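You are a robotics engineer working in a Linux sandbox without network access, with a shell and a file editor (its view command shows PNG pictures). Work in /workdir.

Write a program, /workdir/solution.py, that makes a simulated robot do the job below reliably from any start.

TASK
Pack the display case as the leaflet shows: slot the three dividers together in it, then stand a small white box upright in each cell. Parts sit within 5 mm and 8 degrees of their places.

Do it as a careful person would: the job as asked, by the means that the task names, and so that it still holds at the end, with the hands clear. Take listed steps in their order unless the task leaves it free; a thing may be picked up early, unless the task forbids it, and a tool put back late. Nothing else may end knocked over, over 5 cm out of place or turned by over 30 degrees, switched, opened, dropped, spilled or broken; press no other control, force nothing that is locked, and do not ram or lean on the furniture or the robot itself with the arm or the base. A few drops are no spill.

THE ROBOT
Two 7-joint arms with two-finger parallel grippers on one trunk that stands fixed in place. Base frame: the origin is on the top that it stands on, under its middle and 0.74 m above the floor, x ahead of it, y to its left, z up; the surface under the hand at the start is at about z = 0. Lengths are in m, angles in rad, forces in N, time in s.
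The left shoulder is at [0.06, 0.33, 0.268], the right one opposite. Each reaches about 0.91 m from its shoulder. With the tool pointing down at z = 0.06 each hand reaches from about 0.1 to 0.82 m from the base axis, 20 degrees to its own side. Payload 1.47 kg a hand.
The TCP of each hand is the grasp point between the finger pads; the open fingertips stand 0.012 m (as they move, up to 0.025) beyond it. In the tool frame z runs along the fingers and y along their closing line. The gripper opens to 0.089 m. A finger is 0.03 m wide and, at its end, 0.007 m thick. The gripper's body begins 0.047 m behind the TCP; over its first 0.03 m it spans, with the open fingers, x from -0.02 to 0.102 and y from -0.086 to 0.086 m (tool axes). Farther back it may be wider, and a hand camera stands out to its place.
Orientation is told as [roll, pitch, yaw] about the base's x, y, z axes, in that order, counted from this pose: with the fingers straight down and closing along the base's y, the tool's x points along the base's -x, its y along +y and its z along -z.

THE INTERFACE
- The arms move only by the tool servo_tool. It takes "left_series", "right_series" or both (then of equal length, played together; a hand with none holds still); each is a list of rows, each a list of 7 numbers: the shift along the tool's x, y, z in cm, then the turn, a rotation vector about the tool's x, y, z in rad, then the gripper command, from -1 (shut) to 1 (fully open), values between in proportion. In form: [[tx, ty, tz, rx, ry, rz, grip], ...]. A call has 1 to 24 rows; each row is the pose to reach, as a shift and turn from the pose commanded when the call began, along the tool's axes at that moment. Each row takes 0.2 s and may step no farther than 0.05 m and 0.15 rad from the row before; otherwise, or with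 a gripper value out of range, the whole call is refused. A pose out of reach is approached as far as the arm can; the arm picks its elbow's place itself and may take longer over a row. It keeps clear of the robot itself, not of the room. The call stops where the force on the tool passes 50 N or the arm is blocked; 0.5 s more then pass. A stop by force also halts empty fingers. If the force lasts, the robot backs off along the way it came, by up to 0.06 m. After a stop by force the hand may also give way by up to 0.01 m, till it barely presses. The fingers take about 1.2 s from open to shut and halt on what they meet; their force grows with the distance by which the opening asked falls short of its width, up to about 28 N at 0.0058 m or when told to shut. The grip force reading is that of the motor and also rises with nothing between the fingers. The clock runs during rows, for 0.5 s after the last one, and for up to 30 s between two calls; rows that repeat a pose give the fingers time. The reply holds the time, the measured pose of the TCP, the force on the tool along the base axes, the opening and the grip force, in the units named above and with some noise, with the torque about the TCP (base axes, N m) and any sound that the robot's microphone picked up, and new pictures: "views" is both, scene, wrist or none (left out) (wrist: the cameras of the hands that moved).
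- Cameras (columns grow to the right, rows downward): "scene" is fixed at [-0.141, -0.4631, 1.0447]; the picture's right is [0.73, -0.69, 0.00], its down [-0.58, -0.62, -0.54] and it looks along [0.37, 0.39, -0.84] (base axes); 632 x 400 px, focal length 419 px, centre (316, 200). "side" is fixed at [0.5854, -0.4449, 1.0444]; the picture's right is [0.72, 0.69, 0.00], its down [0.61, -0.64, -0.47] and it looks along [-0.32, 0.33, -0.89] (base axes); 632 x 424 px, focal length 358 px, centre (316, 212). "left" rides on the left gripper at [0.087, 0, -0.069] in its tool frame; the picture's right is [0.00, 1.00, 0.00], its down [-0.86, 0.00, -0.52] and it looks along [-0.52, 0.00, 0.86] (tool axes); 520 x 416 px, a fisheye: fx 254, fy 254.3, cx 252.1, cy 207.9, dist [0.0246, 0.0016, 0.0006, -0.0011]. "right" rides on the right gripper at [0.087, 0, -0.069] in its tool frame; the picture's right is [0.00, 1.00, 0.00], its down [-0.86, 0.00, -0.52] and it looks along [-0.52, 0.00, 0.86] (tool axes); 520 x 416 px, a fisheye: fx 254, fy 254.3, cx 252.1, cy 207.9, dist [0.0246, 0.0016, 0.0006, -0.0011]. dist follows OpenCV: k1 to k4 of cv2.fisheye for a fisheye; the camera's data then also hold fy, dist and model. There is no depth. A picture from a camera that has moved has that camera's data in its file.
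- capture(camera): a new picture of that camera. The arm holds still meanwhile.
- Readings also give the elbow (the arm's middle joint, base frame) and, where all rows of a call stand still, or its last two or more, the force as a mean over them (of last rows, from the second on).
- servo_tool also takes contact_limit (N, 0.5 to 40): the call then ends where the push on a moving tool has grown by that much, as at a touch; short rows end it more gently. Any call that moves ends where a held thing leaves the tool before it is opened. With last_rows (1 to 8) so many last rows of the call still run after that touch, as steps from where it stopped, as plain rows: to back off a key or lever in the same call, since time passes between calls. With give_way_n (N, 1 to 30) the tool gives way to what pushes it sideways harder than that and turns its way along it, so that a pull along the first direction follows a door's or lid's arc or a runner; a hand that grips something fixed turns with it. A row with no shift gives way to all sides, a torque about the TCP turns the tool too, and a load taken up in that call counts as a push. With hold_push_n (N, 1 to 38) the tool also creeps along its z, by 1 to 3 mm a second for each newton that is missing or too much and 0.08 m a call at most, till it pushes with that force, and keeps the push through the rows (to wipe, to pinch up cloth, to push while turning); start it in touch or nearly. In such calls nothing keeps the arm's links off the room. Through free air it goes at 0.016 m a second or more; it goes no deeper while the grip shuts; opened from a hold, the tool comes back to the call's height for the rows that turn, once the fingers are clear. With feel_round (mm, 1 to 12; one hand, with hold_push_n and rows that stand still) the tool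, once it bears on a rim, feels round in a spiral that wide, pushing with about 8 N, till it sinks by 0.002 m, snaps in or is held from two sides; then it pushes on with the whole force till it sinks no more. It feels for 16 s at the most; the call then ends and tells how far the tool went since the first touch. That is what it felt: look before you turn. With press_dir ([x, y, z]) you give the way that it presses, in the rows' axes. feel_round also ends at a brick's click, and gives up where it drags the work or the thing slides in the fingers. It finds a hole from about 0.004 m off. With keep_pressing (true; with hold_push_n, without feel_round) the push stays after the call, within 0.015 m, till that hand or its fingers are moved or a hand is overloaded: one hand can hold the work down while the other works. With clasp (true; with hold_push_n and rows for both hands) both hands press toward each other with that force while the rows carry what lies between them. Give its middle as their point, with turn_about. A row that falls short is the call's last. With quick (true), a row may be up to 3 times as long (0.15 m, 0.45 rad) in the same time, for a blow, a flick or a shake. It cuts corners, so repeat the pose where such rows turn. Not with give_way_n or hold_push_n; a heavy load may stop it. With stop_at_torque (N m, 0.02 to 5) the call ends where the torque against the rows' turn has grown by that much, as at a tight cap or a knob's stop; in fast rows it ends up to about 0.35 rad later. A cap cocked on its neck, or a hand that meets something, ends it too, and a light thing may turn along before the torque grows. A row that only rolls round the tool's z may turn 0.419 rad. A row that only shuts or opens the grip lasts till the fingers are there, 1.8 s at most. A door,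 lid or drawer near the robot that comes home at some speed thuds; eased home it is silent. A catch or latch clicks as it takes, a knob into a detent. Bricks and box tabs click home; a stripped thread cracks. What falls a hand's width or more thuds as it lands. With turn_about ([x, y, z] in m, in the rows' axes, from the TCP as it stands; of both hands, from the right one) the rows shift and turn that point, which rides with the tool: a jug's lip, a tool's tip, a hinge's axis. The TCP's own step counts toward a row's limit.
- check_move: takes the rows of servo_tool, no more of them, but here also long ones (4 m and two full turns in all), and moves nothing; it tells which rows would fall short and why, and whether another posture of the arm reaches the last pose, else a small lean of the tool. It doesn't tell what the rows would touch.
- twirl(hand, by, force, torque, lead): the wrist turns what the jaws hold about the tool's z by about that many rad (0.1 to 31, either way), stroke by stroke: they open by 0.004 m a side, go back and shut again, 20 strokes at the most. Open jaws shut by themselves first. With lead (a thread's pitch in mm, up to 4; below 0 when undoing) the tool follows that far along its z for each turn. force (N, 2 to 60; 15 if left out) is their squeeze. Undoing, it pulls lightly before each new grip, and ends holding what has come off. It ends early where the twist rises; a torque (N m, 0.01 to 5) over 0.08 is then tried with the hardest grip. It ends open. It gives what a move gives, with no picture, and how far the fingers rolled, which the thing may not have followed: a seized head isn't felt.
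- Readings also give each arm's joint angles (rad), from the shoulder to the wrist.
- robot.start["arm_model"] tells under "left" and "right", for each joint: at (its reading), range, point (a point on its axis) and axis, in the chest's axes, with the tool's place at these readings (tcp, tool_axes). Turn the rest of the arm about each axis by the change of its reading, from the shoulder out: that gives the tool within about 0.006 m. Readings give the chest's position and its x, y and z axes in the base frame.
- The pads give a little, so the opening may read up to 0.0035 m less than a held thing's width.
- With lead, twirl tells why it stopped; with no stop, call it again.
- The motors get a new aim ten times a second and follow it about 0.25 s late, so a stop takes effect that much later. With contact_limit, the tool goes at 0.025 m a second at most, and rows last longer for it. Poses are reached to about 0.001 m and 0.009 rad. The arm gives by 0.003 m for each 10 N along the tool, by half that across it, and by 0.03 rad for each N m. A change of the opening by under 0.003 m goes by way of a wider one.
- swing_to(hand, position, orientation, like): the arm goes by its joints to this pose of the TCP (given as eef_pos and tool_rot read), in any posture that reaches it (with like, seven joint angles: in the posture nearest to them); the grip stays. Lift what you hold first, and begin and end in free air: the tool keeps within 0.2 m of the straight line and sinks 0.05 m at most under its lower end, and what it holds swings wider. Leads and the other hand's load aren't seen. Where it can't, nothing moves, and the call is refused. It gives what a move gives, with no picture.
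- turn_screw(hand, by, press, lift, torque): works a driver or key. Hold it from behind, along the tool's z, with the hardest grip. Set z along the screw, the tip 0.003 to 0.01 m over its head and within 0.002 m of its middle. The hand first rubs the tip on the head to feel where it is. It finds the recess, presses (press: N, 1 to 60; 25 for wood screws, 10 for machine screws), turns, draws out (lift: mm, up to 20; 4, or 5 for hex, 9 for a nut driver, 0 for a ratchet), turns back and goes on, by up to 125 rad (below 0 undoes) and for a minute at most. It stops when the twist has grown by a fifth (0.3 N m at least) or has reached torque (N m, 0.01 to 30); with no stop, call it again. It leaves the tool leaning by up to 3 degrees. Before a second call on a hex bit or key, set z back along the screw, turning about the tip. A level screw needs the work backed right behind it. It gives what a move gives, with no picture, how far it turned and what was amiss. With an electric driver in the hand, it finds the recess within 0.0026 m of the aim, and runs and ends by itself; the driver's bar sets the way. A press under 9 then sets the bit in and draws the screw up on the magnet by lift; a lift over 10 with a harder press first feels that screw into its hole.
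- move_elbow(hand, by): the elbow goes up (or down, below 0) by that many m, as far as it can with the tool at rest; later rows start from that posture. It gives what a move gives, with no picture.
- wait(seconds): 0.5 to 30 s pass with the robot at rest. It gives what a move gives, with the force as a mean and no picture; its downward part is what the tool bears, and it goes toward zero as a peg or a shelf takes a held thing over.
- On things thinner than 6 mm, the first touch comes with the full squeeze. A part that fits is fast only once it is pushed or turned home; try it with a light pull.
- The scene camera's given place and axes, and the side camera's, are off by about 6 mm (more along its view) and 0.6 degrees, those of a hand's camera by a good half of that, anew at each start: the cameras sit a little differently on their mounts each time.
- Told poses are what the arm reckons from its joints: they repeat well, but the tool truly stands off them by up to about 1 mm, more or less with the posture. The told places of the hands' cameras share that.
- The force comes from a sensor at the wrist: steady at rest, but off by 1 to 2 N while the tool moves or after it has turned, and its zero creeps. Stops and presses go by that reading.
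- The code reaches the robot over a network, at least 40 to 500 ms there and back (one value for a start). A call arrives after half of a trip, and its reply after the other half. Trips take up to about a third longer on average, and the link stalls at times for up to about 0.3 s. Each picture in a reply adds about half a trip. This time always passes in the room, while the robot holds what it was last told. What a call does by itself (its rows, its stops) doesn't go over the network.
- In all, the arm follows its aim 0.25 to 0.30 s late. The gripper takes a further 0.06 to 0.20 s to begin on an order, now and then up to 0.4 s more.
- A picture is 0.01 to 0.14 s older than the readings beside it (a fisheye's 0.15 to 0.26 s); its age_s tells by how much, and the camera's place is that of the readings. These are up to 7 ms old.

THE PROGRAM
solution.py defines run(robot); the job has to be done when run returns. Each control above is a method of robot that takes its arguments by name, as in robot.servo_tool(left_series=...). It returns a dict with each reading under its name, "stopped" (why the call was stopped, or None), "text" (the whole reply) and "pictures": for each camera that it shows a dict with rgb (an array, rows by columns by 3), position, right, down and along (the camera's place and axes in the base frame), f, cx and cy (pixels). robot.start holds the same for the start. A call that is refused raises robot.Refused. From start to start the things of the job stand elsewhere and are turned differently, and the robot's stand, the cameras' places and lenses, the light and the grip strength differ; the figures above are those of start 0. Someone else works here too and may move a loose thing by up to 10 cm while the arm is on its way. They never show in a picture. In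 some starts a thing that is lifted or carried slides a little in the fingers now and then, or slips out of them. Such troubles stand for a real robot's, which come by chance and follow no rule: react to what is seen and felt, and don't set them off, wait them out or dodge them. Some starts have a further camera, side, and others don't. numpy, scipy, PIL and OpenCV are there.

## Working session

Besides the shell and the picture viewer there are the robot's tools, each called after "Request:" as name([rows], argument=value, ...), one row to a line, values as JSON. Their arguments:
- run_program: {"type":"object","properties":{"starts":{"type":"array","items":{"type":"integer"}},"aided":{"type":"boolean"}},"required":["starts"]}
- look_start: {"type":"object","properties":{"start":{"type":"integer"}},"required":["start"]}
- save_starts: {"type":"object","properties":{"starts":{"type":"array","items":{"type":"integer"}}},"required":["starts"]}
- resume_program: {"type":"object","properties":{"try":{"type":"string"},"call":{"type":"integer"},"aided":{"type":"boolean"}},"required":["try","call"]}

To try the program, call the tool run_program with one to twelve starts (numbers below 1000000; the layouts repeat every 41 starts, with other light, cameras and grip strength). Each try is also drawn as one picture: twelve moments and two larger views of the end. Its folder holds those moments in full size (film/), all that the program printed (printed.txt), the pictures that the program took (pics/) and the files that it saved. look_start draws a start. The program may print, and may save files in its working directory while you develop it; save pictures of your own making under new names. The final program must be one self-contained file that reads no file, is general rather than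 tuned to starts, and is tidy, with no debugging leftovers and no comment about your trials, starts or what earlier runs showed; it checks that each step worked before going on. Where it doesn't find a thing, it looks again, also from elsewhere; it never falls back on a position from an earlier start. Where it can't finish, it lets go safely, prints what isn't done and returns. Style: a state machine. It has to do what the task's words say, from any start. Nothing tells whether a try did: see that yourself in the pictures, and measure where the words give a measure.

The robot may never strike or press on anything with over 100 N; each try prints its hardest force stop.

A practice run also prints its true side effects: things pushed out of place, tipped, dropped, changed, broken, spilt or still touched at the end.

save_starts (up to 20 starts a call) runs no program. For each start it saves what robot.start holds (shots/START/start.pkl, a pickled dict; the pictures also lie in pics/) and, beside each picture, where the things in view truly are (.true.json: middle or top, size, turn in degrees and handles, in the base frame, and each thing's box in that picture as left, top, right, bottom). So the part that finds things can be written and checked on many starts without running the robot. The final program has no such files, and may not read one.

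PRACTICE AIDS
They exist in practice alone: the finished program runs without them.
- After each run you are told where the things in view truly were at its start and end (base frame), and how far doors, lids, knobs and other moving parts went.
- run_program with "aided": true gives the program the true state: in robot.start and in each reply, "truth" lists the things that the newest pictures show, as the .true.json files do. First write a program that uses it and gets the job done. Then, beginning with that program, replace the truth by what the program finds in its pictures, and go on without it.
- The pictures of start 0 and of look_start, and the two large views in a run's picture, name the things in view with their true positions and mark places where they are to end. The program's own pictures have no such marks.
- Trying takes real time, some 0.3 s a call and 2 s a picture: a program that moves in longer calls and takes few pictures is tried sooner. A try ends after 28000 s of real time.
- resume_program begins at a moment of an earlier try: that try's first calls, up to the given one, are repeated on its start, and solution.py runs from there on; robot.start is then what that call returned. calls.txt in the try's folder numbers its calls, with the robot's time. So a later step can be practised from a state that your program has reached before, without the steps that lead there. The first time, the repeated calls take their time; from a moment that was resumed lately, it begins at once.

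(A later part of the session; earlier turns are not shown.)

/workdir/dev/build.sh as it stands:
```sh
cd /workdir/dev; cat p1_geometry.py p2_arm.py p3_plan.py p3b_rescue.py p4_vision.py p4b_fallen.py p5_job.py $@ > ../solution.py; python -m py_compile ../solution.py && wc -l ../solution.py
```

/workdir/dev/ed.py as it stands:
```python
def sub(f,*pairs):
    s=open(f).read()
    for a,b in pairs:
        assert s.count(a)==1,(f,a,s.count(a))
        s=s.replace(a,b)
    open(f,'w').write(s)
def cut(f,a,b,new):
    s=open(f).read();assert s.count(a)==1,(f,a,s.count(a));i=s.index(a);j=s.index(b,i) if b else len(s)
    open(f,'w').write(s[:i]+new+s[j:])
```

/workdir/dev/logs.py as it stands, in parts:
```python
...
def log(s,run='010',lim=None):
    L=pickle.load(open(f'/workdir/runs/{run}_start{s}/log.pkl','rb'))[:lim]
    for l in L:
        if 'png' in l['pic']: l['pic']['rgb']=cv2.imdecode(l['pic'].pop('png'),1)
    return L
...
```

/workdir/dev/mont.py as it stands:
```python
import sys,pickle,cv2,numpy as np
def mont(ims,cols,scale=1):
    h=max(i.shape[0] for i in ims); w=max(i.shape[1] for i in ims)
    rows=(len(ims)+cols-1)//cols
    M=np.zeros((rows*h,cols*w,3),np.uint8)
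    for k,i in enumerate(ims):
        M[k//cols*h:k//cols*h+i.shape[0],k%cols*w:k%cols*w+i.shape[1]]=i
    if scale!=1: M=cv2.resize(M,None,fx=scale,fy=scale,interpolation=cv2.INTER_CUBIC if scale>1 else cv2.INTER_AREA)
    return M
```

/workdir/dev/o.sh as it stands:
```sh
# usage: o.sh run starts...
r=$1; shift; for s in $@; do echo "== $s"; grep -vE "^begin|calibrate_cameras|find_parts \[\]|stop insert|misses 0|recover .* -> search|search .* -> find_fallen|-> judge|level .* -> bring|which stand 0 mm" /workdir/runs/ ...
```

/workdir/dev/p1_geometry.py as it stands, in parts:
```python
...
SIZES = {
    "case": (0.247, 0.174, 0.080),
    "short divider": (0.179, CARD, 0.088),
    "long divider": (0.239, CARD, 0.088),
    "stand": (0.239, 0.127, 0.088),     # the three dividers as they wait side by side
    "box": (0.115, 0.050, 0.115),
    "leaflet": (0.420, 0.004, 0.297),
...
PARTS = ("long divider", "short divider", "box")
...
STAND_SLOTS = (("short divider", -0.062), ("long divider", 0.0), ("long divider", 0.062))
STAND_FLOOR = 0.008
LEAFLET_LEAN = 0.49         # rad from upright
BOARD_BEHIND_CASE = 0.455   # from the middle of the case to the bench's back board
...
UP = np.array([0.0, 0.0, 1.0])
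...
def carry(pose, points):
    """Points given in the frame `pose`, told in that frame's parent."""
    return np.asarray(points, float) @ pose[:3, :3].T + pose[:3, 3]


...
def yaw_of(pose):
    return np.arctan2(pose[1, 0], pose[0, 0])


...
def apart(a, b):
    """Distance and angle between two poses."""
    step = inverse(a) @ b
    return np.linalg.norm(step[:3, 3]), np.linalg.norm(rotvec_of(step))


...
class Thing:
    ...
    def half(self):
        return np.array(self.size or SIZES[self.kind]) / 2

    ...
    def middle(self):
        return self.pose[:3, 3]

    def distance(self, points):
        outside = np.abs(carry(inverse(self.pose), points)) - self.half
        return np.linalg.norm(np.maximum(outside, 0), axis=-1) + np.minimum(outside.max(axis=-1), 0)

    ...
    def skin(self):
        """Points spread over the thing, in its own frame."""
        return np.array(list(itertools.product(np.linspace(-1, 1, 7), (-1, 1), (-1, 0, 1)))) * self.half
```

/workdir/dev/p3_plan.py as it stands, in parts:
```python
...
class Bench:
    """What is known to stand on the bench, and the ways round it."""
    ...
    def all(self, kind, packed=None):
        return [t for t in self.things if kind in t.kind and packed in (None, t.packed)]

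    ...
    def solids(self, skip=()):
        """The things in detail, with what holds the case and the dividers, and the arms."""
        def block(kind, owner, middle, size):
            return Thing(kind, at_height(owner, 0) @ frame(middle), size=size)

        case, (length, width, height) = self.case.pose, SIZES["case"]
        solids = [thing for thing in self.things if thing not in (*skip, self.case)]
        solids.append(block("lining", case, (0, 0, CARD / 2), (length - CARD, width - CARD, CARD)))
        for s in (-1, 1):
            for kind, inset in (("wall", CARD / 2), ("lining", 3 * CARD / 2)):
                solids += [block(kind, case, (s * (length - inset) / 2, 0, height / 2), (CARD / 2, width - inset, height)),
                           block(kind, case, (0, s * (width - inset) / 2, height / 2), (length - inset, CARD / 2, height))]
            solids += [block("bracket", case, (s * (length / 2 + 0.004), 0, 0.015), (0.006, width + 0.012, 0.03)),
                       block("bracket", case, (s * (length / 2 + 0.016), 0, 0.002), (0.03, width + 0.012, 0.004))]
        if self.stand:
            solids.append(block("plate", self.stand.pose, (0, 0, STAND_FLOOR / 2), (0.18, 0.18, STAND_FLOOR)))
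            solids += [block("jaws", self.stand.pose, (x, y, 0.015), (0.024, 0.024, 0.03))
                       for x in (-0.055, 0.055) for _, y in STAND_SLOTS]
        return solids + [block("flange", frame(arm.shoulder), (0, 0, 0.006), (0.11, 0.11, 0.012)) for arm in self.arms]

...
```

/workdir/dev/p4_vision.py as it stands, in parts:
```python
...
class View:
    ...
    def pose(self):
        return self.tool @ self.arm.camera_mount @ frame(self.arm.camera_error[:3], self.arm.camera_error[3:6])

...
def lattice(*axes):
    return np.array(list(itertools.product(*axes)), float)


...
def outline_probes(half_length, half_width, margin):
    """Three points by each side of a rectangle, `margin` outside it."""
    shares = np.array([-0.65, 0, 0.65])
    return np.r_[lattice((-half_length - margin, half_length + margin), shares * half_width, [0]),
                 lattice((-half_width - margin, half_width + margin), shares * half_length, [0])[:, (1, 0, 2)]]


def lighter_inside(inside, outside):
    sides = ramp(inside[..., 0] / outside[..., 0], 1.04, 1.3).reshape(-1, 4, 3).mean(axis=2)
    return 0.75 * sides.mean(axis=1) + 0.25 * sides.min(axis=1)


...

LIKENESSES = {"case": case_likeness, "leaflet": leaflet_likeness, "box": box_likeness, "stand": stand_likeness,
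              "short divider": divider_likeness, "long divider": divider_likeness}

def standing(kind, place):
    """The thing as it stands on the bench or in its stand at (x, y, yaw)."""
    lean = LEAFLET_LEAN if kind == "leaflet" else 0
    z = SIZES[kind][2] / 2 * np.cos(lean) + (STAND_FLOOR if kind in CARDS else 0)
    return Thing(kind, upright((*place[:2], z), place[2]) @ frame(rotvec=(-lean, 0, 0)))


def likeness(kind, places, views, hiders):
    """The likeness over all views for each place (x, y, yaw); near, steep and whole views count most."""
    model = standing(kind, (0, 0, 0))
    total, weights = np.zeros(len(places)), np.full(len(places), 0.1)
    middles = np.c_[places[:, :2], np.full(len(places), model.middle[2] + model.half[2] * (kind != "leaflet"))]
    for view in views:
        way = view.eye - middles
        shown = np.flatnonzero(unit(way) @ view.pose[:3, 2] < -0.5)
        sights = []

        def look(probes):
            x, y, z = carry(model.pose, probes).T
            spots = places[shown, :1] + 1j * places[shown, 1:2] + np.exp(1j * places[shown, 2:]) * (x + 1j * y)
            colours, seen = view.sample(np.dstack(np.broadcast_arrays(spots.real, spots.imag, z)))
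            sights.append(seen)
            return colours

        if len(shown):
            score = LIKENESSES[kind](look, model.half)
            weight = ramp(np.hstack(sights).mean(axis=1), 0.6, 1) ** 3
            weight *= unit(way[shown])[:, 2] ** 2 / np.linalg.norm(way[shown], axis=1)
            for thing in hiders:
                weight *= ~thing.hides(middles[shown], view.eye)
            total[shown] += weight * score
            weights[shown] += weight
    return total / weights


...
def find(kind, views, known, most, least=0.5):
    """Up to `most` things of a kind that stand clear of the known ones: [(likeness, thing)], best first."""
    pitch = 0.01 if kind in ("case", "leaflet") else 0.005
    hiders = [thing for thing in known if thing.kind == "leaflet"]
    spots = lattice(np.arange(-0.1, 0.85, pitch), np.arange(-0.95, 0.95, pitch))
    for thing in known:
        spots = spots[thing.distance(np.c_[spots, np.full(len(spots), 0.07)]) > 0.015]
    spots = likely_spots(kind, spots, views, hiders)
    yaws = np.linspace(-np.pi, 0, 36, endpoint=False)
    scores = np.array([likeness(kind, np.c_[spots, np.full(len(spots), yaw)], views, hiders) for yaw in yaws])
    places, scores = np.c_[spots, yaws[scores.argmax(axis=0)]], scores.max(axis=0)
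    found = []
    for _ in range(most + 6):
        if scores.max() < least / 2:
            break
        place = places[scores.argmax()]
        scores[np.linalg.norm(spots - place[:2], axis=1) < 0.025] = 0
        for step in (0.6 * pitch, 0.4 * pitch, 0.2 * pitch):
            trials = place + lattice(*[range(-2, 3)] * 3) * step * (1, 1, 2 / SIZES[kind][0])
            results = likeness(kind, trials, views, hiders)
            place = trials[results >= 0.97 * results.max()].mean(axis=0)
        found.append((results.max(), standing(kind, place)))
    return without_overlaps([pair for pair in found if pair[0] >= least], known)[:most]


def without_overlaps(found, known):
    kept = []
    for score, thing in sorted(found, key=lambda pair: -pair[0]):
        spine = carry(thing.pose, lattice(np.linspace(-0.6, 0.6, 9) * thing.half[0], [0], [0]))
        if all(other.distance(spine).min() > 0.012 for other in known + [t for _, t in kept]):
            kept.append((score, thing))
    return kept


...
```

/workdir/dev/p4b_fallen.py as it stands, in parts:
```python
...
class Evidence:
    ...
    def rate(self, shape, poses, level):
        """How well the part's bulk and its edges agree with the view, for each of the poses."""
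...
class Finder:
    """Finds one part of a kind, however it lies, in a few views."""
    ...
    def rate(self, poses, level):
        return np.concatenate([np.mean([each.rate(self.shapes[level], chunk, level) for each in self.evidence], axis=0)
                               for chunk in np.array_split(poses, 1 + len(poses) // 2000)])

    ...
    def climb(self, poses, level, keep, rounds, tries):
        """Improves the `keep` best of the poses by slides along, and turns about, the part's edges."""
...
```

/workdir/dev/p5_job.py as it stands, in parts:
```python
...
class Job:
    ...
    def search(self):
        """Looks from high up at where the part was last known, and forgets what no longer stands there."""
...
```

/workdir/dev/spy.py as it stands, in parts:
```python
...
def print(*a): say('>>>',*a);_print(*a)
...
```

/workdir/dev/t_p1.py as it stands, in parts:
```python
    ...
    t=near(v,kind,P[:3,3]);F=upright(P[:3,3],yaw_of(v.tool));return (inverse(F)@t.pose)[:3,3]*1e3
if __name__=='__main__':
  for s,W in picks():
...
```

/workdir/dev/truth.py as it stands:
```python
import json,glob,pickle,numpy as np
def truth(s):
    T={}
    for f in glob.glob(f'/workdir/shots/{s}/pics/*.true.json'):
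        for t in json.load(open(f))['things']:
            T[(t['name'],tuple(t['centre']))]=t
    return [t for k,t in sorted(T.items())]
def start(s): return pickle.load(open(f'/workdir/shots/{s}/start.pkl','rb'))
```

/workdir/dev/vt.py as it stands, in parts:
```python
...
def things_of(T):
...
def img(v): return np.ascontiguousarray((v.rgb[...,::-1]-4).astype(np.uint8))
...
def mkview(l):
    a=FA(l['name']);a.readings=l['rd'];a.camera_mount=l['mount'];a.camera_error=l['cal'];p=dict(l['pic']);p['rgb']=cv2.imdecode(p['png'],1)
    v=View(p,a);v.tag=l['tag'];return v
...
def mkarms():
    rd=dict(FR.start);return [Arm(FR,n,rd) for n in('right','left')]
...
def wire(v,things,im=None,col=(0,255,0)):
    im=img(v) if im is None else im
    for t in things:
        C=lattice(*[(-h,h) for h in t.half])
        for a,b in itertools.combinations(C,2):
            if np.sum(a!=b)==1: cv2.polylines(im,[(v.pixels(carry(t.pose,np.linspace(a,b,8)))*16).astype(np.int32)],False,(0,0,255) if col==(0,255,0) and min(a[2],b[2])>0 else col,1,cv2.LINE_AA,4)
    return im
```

```bash
cd /workdir/runs; sh ../dev/o.sh 017 104 105 106 108 109 | grep -vE "choose.the|found|HEARD|DONE|-> show|-> level" | cut -c1-130; cd ../dev; cat logs.py; cat > sv.py <<'EOF'
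from vt import *
import pickle
def L(run,s): return pickle.load(open(f'/workdir/runs/{run}_start{s}/log.pkl','rb'))
def bench_of(l):
    B=Bench(mkarms());B.arms[1].other,B.arms[0].other=B.arms;B.things=[Thing(*t) for t in l['things']];B.stand=None if l['stand'] is None else Thing('stand',l['stand']);return B
if __name__=='__main__':
    ims=[];C={}
    for a in sys.argv[3:]:
        s,i=a.split(':');C[s]=C.get(s) or L(sys.argv[1],s);l=C[s][int(i)];v=mkview(l)
        im=wire(v,[Thing(*l['part'])]) if l['part'] and l['tag']in('show','examine') else img(v);cv2.putText(im,a+' '+l['tag'],(5,15),0,.5,(0,255,255));ims.append(im)
    n=3 if len(ims)!=4 else 2
    while len(ims)%n and len(ims)>n: ims.append(0*ims[0])
    cv2.imwrite(f'/workdir/v/{sys.argv[2]}.png',np.vstack([np.hstack(ims[k:k+n]) for k in range(0,len(ims),n)]))
EOF
python sv.py 017 a1 102:59 102:62 102:84 103:66 107:28 107:56
```

```text
== 104
122 #17 find_parts ['box'] [('ca', 185, 101), ('le', 506, 118), ('sh', 229, 376), ('lo', 285, 405), ('lo', 340, 433), ('bo', 42, -
197 #25 find_parts ['box'] [('ca', 185, 101), ('le', 506, 118), ('sh', 229, 376), ('lo', 285, 405), ('lo', 340, 433), ('bo', 42, -
DROP long divider 1 of 9 [266.7 310.2]
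450 #57 rescue seize left first 1 cost 1.8 slant 0.1 at [0. 9. 0.] suits False
467 #57 seize left -> rescue
467 #57 rescue seize left first -1 cost 1.8 slant 0.1 at [0. 9. 0.] suits False
   corrected [-0.8 -0.  -0.9] [-0.   0.1 -0. ] err [ 0.1 -0.2  0.4 -1.9]
520 #59 show left -> hand_over
   corrected [-1.4  0.  -1.5] [ 0.   0.2 -0. ] err [ 1.4 -0.3 -0.5  0.3]
DROP box 9 of 11 [223.4 133.8]
711 #75 rescue seize left first 0 cost 0.1 slant 0.0 at [10.   0.  58.1] suits True
   corrected [-21.3   0.    0.4] [  1.2  -0.  180. ] err [-0.7  0.2 -0.2 -0.2]
   miss [0. 0.] 88.3
   831 #82 press misses 1
real s 1078 cpu 103
== 105
DROP long divider 5 of 9 [285.1 384.2]
334 #33 rescue seize right first 0 cost 1.2 slant 1.0 at [114.   0.  10.] suits False
   corrected [ 0.8 -0.  -0.2] [-0.  -0.2  0. ] err [-0.4  0.4  0.9 -0.4]
400 #35 show right -> hand_over
   corrected [-0.8 -0.   2. ] [-0.  -0.1 -0. ] err [-0.1 -0.6  0.8  0.2]
DROP box 0 of 5 [426.7 216.2]
687 #58 rescue choose 
   hold #65 0.70 [0. 0. 0. 0. 0.]
real s 989 cpu 92
== 106
DROP short divider 5 of 9 [278.1 117.8]
253 #27 rescue seize right first 0 cost 1.5 slant 0.6 at [-50.    0.   38.5] suits True
   corrected [ 0.5 -0.  -2.3] [-0.   0.9  0. ] err [-0.8 -0.1 -1.5 -1.1]
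   hold #38 0.86 [  3.1   0.1 -10.7   9.9  -0. ]
DROP box 8 of 13 [394.9 -82.9]
619 #57 rescue choose 
   hold #62 0.72 [0. 0. 0. 0. 0.]
   hold #63 0.71 [0. 0. 0. 0. 0.]
   hold #64 0.61 [0. 0. 0. 0. 0.]
real s 905 cpu 93
== 108
DROP short divider 6 of 12 [284.5 361.2]
224 #26 rescue seize left first 0 cost 1.6 slant 1.0 at [-87.6   0.  -34.1] suits False
   corrected [ 1.4  0.  -2.4] [ 0.   0.2 -0. ] err [-1.  -0.8 -1.2  0. ]
274 #28 show left -> hand_over
   corrected [0.8 0.  0.7] [ 0.   0.6 -0. ] err [-0.8  0.2 -0.3 -0.2]
   hold #34 0.92 [-0.  -0.  -9.2  0.2  0.1]
   hold #48 0.92 [ 0.3  0.  -5.3  0.6 -0. ]
DROP box 2 of 14 [135.4 -74.6]
592 #58 rescue choose 
   hold #65 0.69 [0. 0. 0. 0. 0.]
real s 921 cpu 95
== 109
DROP short divider 9 of 11 [ 289.  -118.2]
244 #27 rescue seize right first 0 cost 2.0 slant 0.8 at [84.  0. 30.] suits False
   corrected [ 1.9  0.  -1.3] [ 0.  -1.3 -0. ] err [-0.9 -0.1 -0.7  0.2]
315 #29 show right -> hand_over
   corrected [-1.7 -0.   0.1] [-0.   0.7  0. ] err [0.3 0.8 1.2 0.6]
DROP box 18 of 20 [ 348.2 -106.4]
664 #59 rescue choose 
real s 973 cpu 91
import pickle,numpy as np,cv2
from mont import mont
def log(s,run='010',lim=None):
    L=pickle.load(open(f'/workdir/runs/{run}_start{s}/log.pkl','rb'))[:lim]
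    for l in L:
        if 'png' in l['pic']: l['pic']['rgb']=cv2.imdecode(l['pic'].pop('png'),1)
    return L
def bgr(p): return np.ascontiguousarray(p['rgb'][...,::-1])
```

View /workdir/v/a1.png

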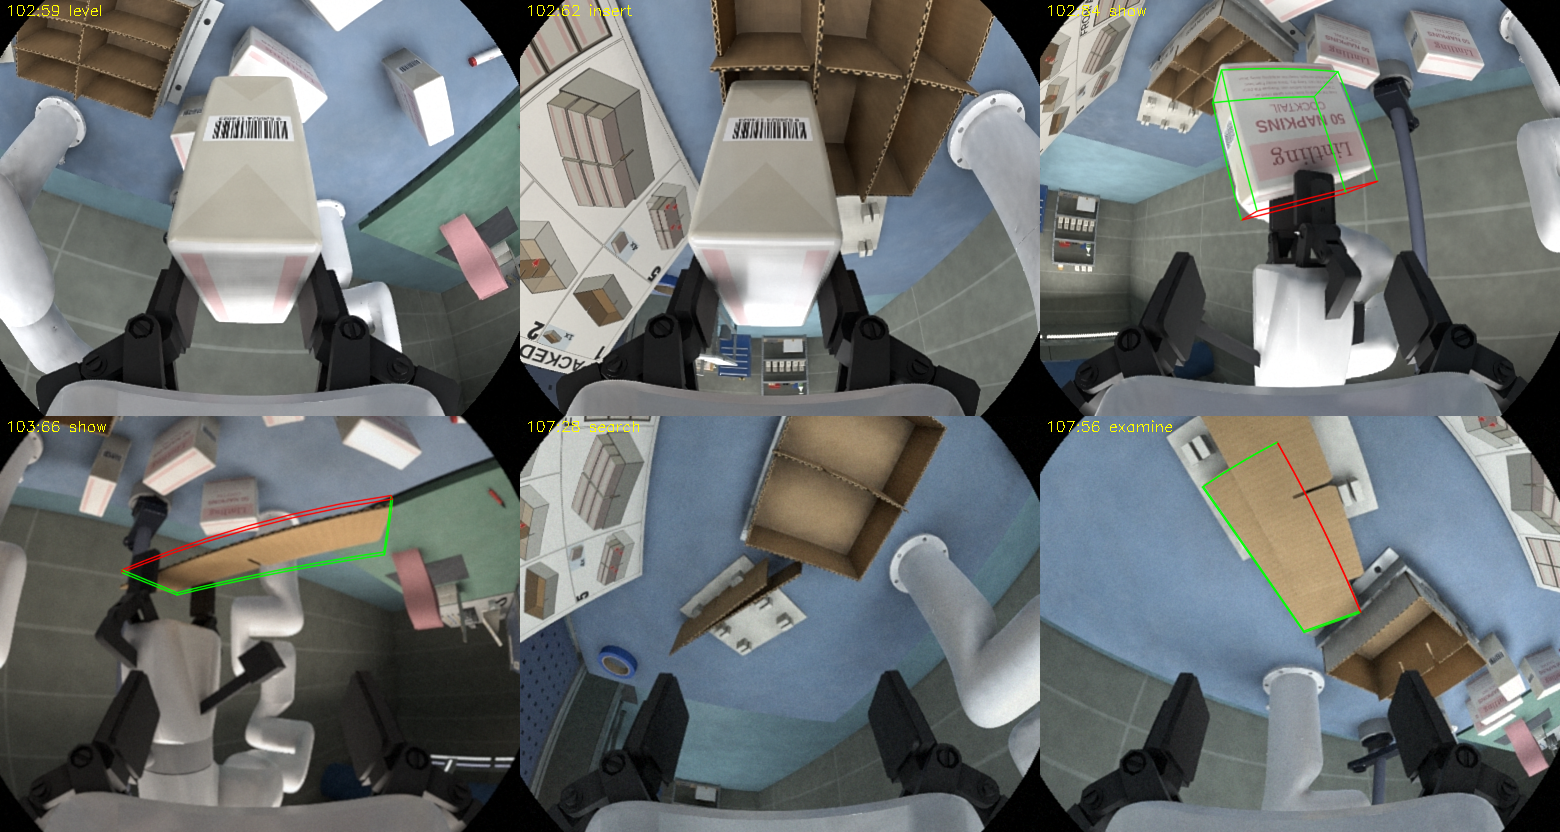

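```bash
cd /workdir/dev; python sv.py 017 a1 107:86 107:88 102:91 102:97; grep -A12 "lay_aside left" ../runs/017_start102/out.txt | cut -c1-150; grep -c . ../runs/017_start107/calls.txt; tail -12 ../runs/017_start107/calls.txt | tr '\n' ';'
```

```text
1153 #85 lay_aside left -> search
1172 #87 search left -> find_fallen
   found box 1.02 [ 265. -165.   58.] tilt 1 err [-0.7 -1.3 -0.1  0.8]
   found box 0.84 [ 263. -163.   57.] tilt 0 err [-3.   0.8 -0.8  0.4]
1215 #91 examine right -> judge
1215 #91 choose the far left box left cost 0.0 lean 0.0 off 0 [ 106.6 -132.7] 
   HEARD thud
>>> Setback: the box is not in the fingers, which stand 0 mm apart
1271 #95 recover left -> search
1286 #97 search left -> find_fallen
   found box 1.09 [ 172. -178.   24.] tilt 90 err [-0.1 -0.7 -0.7 -0.4]
   found box 0.86 [ 170. -175.   25.] tilt 90 err [-1.8  2.1 -0.1 -0. ]
1334 #101 examine right -> judge
530
519 1230.4 s servo_tool;520 1232.3 s servo_tool;521 1233.8 s servo_tool;522 1236.2 s servo_tool;523 1241.2 s servo_tool;524 1242.8 s servo_tool;525 1244.4 s servo_tool;526 1246.0 s servo_tool;527 1247.1 s servo_tool;528 1247.6 s check_move;529 1249.8 s servo_tool;530 1253.6 s swing_to;
```

View /workdir/v/a1.png

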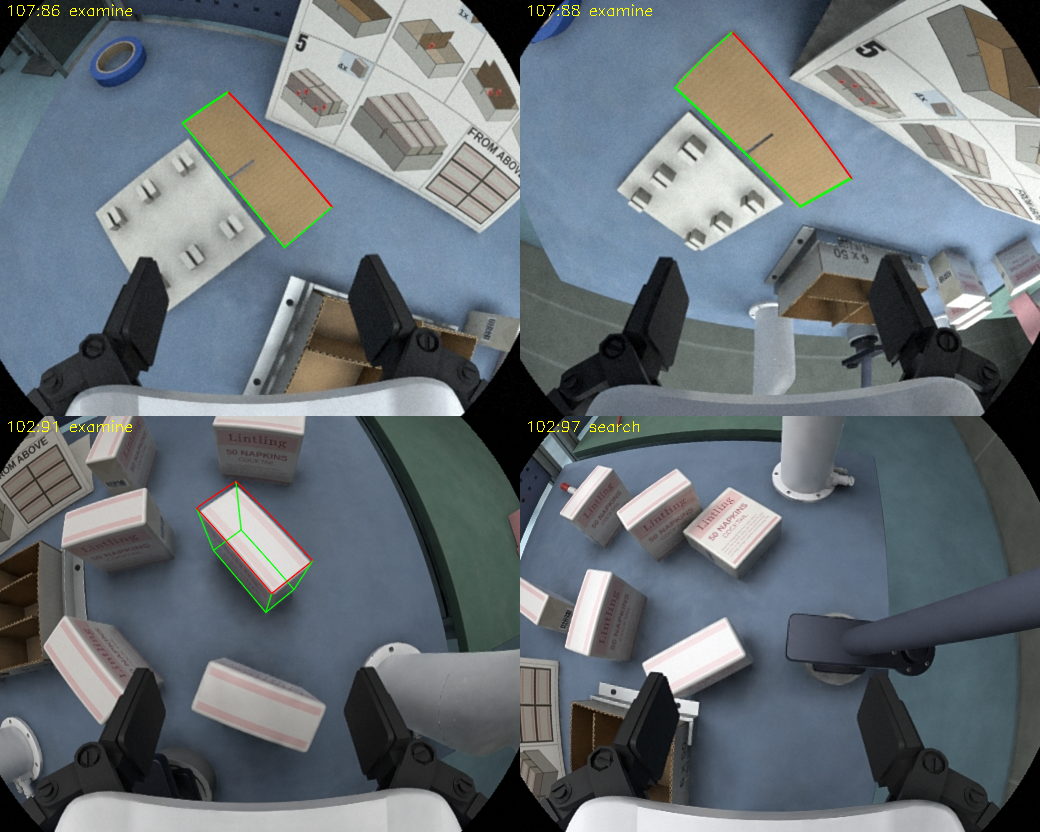

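```bash
cd /workdir/dev; python - <<'EOF'
from ed import *
sub('p1_geometry.py',('''    "box": (0.115''','''    "plate": (0.180, 0.180, 0.008),     # the foot of their stand
    "box": (0.115'''),('STAND_FLOOR = 0.008\n','STAND_FLOOR = SIZES["plate"][2]\n'))
sub('p3_plan.py',('(0.18, 0.18, STAND_FLOOR)','SIZES["plate"]'))
sub('p4_vision.py',('''LIKENESSES = {''','''def plate_likeness(look, half):
    return lighter_inside(*(look(outline_probes(*half[:2], margin) + UP * half[2]) for margin in (-0.004, 0.006)))


LIKENESSES = {'''),('''"long divider": divider_likeness}''','''"long divider": divider_likeness, "plate": plate_likeness}'''),
('''        for step in (0.6 * pitch, 0.4 * pitch, 0.2 * pitch):
            trials = place + lattice(*[range(-2, 3)] * 3) * step * (1, 1, 2 / SIZES[kind][0])
            results = likeness(kind, trials, views, hiders)
            place = trials[results >= 0.97 * results.max()].mean(axis=0)
        found.append((results.max(), standing(kind, place)))
''','''        found.append(home_in(kind, place, views, hiders, 0.6 * pitch, 2))
'''),('''def without_overlaps(''','''def home_in(kind, place, views, hiders, pitch, count):
    """(likeness, thing) for the best place within `count` steps of `place`."""
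    for step, count in ((pitch, count), (pitch * 2 / 3, 2), (pitch / 3, 2)):
        trials = place + lattice(*[range(-count, count + 1)] * 3) * step * (1, 1, 2 / SIZES[kind][0])
        trials = trials[np.abs(trials[:, 2] - place[2]) < np.pi / 4]
        results = likeness(kind, trials, views, hiders)
        place = trials[results >= 0.97 * results.max()].mean(axis=0)
    return results.max(), standing(kind, place)


def without_overlaps('''),('''def likeness(kind''','''def place_of(thing):
    return np.array([*thing.middle[:2], yaw_of(thing.pose)])


def likeness(kind'''))
EOF
cat > t_s2.py <<'EOF'
from sv import *
for s in range(100,112):
    LL=L('017',s);i=0
    while i<len(LL):
        if LL[i]['tag']=='search':
            ls=LL[i:i+2];V=[mkview(l) for l in ls];B=bench_of(ls[0]);T=[t for l in ls for t in l['truth']];out=[]
            tg=V[0].eye+V[0].pose[:3,2]*.4
            for t in B.things:
                if t.kind in PARTS and not t.packed and not t.astray and np.linalg.norm(t.middle[:2]-ls[0]['part'][1][:2,3])<.2:
                    c=min(things_of(T),key=lambda u:np.linalg.norm(u.middle-t.middle));d=np.linalg.norm(c.middle-t.middle)*1e3
                    out.append(f'{t.kind[:2]} {home_in(t.kind,place_of(t),V,[],.002,1)[0]:.2f}'+(f'(moved {d:.0f} {c.tilt})' if d>4 else ''))
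            if np.linalg.norm(B.stand.middle[:2]-ls[0]['part'][1][:2,3])<.3:
                t0=time.time();sc,p=home_in('plate',place_of(B.stand),V,[],.007,14);c=[t for t in T if t['name']=='divider stand']
                out.append(f'| plate {sc:.2f} moved {((place_of(p)-place_of(B.stand))*(1e3,1e3,57)).round()} '+(f"err {((place_of(p)[:2]-c[0]['centre'][:2])*1e3).round()}" if c else ''))
            print(s,i,*out);i+=1
        i+=1
EOF
OMP_NUM_THREADS=1 python t_s2.py
```

```text
100 41 bo 0.85(moved 6 0) bo 0.68
100 57 bo 0.71 bo 0.66
100 65 | plate 0.87 moved [-0.  1.  0.] err [0. 1.]
101 28 lo 0.54 | plate 0.32 moved [37.  2. 24.] err [38.  2.]
101 51 bo 0.73(moved 4 0)
101 57
102 41 bo 0.83 bo 0.90
102 51 bo 0.00 bo 0.67
102 86 bo 0.97 bo 0.84 bo 0.97
102 96 bo 0.90 bo 0.37(moved 26 0)
102 121 bo 0.41(moved 16 0)
102 139
103 28 lo 0.33 | plate 0.49 moved [-26.  18. -10.] err [-26.  18.]
103 36 bo 0.91 bo 0.00
103 50 bo 0.63(moved 11 0) bo 0.04(moved 61 0)
104 52 | plate 0.60 moved [8. 7. 1.] err [9. 7.]
104 70
105 28 lo 0.83 | plate 0.78 moved [-2.  3. -1.] err [-3.  3.]
105 53
106 22 lo 0.19 lo 0.78 | plate 0.87 moved [ 2.  2. -2.] err [2. 1.]
106 52 bo 0.68 bo 0.07
107 28 lo 0.81 | plate 0.78 moved [-1.  0. -2.] err [-0.  1.]
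107 46 lo 0.13(moved 33 49) | plate 0.71 moved [37. 26.  0.] err [-4. -1.]
107 52 lo 0.21(moved 40 90) | plate 0.66 moved [41. 28. -1.] err [-1.  1.]
107 58 lo 0.23(moved 40 90) | plate 0.65 moved [44. 30. -1.] err [3. 3.]
107 71 | plate 0.97 moved [37. 31. -1.] err [-1.  1.]
107 77 | plate 0.97 moved [48. 27. -0.] err [-3.  2.]
107 83 | plate 0.95 moved [47. 26.  0.] err [-4.  2.]
108 21 lo 0.31 lo 0.81 | plate 0.69 moved [ 2. -1. -2.] err [ 1. -3.]
108 53 bo 0.74
109 22 lo 0.71 lo 0.86 | plate 0.56 moved [-1. -2.  2.] err [1. 1.]
109 54 bo 0.00 bo 0.95 bo 0.98
110 27 lo 0.24 | plate 0.60 moved [-1.  3.  3.] err [-1.  3.]
110 50 bo 0.98 bo 0.77
110 58 | plate 0.83 moved [-1. -0.  0.] err [-1.  0.]
111 27 lo 0.87 | plate 0.87 moved [-1.  1.  1.] err [-2. -0.]
111 52 bo 0.98 bo 0.87
111 60 | plate 0.83 moved [1. 3. 2.] err [0. 2.]
```

```bash
cd /workdir/dev; cat > t_s3.py <<'EOF'
from sv import *
for s in sys.argv[1:]:
    LL=L('017',s);i=0
    while i<len(LL)-3:
        if all(l['tag']=='examine' for l in LL[i:i+4]):
            ls=LL[i:i+4];V=[mkview(l) for l in ls];B=bench_of(ls[0]);T=[t for l in ls for t in l['truth']];out=[]
            p=Thing(*ls[0]['part']);B.things.append(p)
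            for t in B.things:
                if t is not p and t.kind in PARTS and not t.packed and t.distance(carry(p.pose,p.skin())).min()<.07:
                    c=min([u for u in things_of(T) if u.kind==t.kind and np.linalg.norm(u.middle-p.middle)>.008] or [p],key=lambda u:np.linalg.norm(u.middle-t.middle));d=np.linalg.norm(c.middle-t.middle)*1e3
                    F=Finder(t.kind,V,B.solids([t]),B.case);r0=F.rate(t.pose[None],2)[0];P1=F.climb(t.pose[None],2,1,12,60);r1=F.rate(P1,2)[0]
                    o=f'{t.kind[:2]} {r0:.2f} {r1:.2f}/{apart(P1[0],t.pose)[0]*1e3:.0f}'
                    if r1<.5: P,r=F.search();o+=f' search {r:.2f}/{apart(P,t.pose)[0]*1e3:.0f} e{np.linalg.norm(P[:3,3]-c.middle)*1e3:.0f}'
                    out.append(o+(f' (MOVED {d:.0f})' if d>4 else '')+' |')
            if out: print(s,i,*out,flush=True)
            i+=3
        i+=1
EOF
export OMP_NUM_THREADS=1; timeout 550 python t_s3.py 100 101 102 103 104 > /tmp/d0 & timeout 550 python t_s3.py 105 106 107 108 109 110 111 >/tmp/d1; wait; cat /tmp/d0 /tmp/d1; python - <<'EOF'
from sv import *
for s in(100,101,105,108,111):
    print(s,sorted({(l['part'][0][:2],float(l['rd'][l['name']+'_width']),round(float(l['rd'][l['name']+'_gripper_force']))) for l in L('017',s) if l['tag']in('grip','level')})[::2])
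EOF
```

```text
100 43 bo 0.35 0.79/8 (MOVED 6) | bo 0.73 0.80/1 |
101 30 lo 0.17 0.25/4 search 0.25/6 e5 |
102 43 bo 0.64 0.78/2 |
102 88 bo 0.65 0.78/2 |
102 102 bo 0.66 0.71/3 | bo 0.81 0.83/1 |
102 106 bo 0.67 0.72/1 |
102 123 bo 0.65 0.85/3 |
102 127 bo 0.54 0.81/5 | bo 0.67 0.74/1 |
102 131 bo 0.41 0.56/4 | bo 0.55 0.66/1 |
103 30 lo 0.42 0.51/2 |
103 38 bo 0.62 0.65/1 |
103 42 bo 0.47 0.52/2 | lo 0.61 0.63/0 |
103 46 bo 0.61 0.65/1 | bo 0.31 0.35/1 search 0.30/302 e302 |
103 52 bo 0.26 0.81/12 (MOVED 11) |
103 56 bo 0.83 0.91/1 | lo 0.67 0.68/0 |
103 60 bo 0.27 0.84/12 (MOVED 11) | bo 0.76 0.81/1 |
105 30 lo 0.47 0.48/0 search 0.49/1 e1 |
106 24 lo 0.37 0.44/3 search 0.44/2 e3 | lo 0.27 0.44/3 search 0.45/3 e4 |
106 54 bo 0.71 0.77/1 |
107 30 bo 0.59 0.66/2 |
107 42 lo 0.27 0.44/2 search 0.44/2 e0 |
107 48 lo -0.04 0.10/15 search 0.55/32 e1 (MOVED 33) |
107 54 lo 0.02 0.17/17 search 0.55/41 e2 (MOVED 40) |
107 60 lo 0.02 0.15/14 search 0.55/41 e2 (MOVED 40) |
108 23 lo 0.18 0.31/6 search 0.31/5 e4 | lo 0.34 0.43/3 search 0.43/3 e2 |
108 55 bo 0.62 0.77/2 | bo 0.65 0.71/1 |
109 56 bo 0.73 0.79/1 |
111 29 lo 0.26 0.30/4 search 0.31/4 e4 |
111 54 bo 0.63 0.77/2 |
100 [('bo', 0.0488, 26), ('bo', 0.0693, 0), ('bo', 0.0703, 0), ('lo', 0.0228, 0), ('sh', 0.0228, 0)]
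101 [('bo', 0.0479, 24), ('bo', 0.0486, 27), ('bo', 0.0699, 0), ('lo', 0.0228, 0), ('sh', 0.0232, 0)]
105 [('bo', 0.0485, 25), ('bo', 0.0488, 27), ('bo', 0.0699, 0), ('lo', 0.003, 25), ('lo', 0.0229, 0), ('sh', 0.0229, 0)]
108 [('bo', 0.0479, 24), ('bo', 0.0488, 27), ('bo', 0.07, 0), ('lo', 0.0027, 25), ('lo', 0.0231, 0), ('sh', 0.0231, 0)]
111 [('bo', 0.0479, 24), ('bo', 0.0486, 26), ('bo', 0.0695, 0), ('lo', 0.0232, 0), ('sh', 0.0232, 0)]
```

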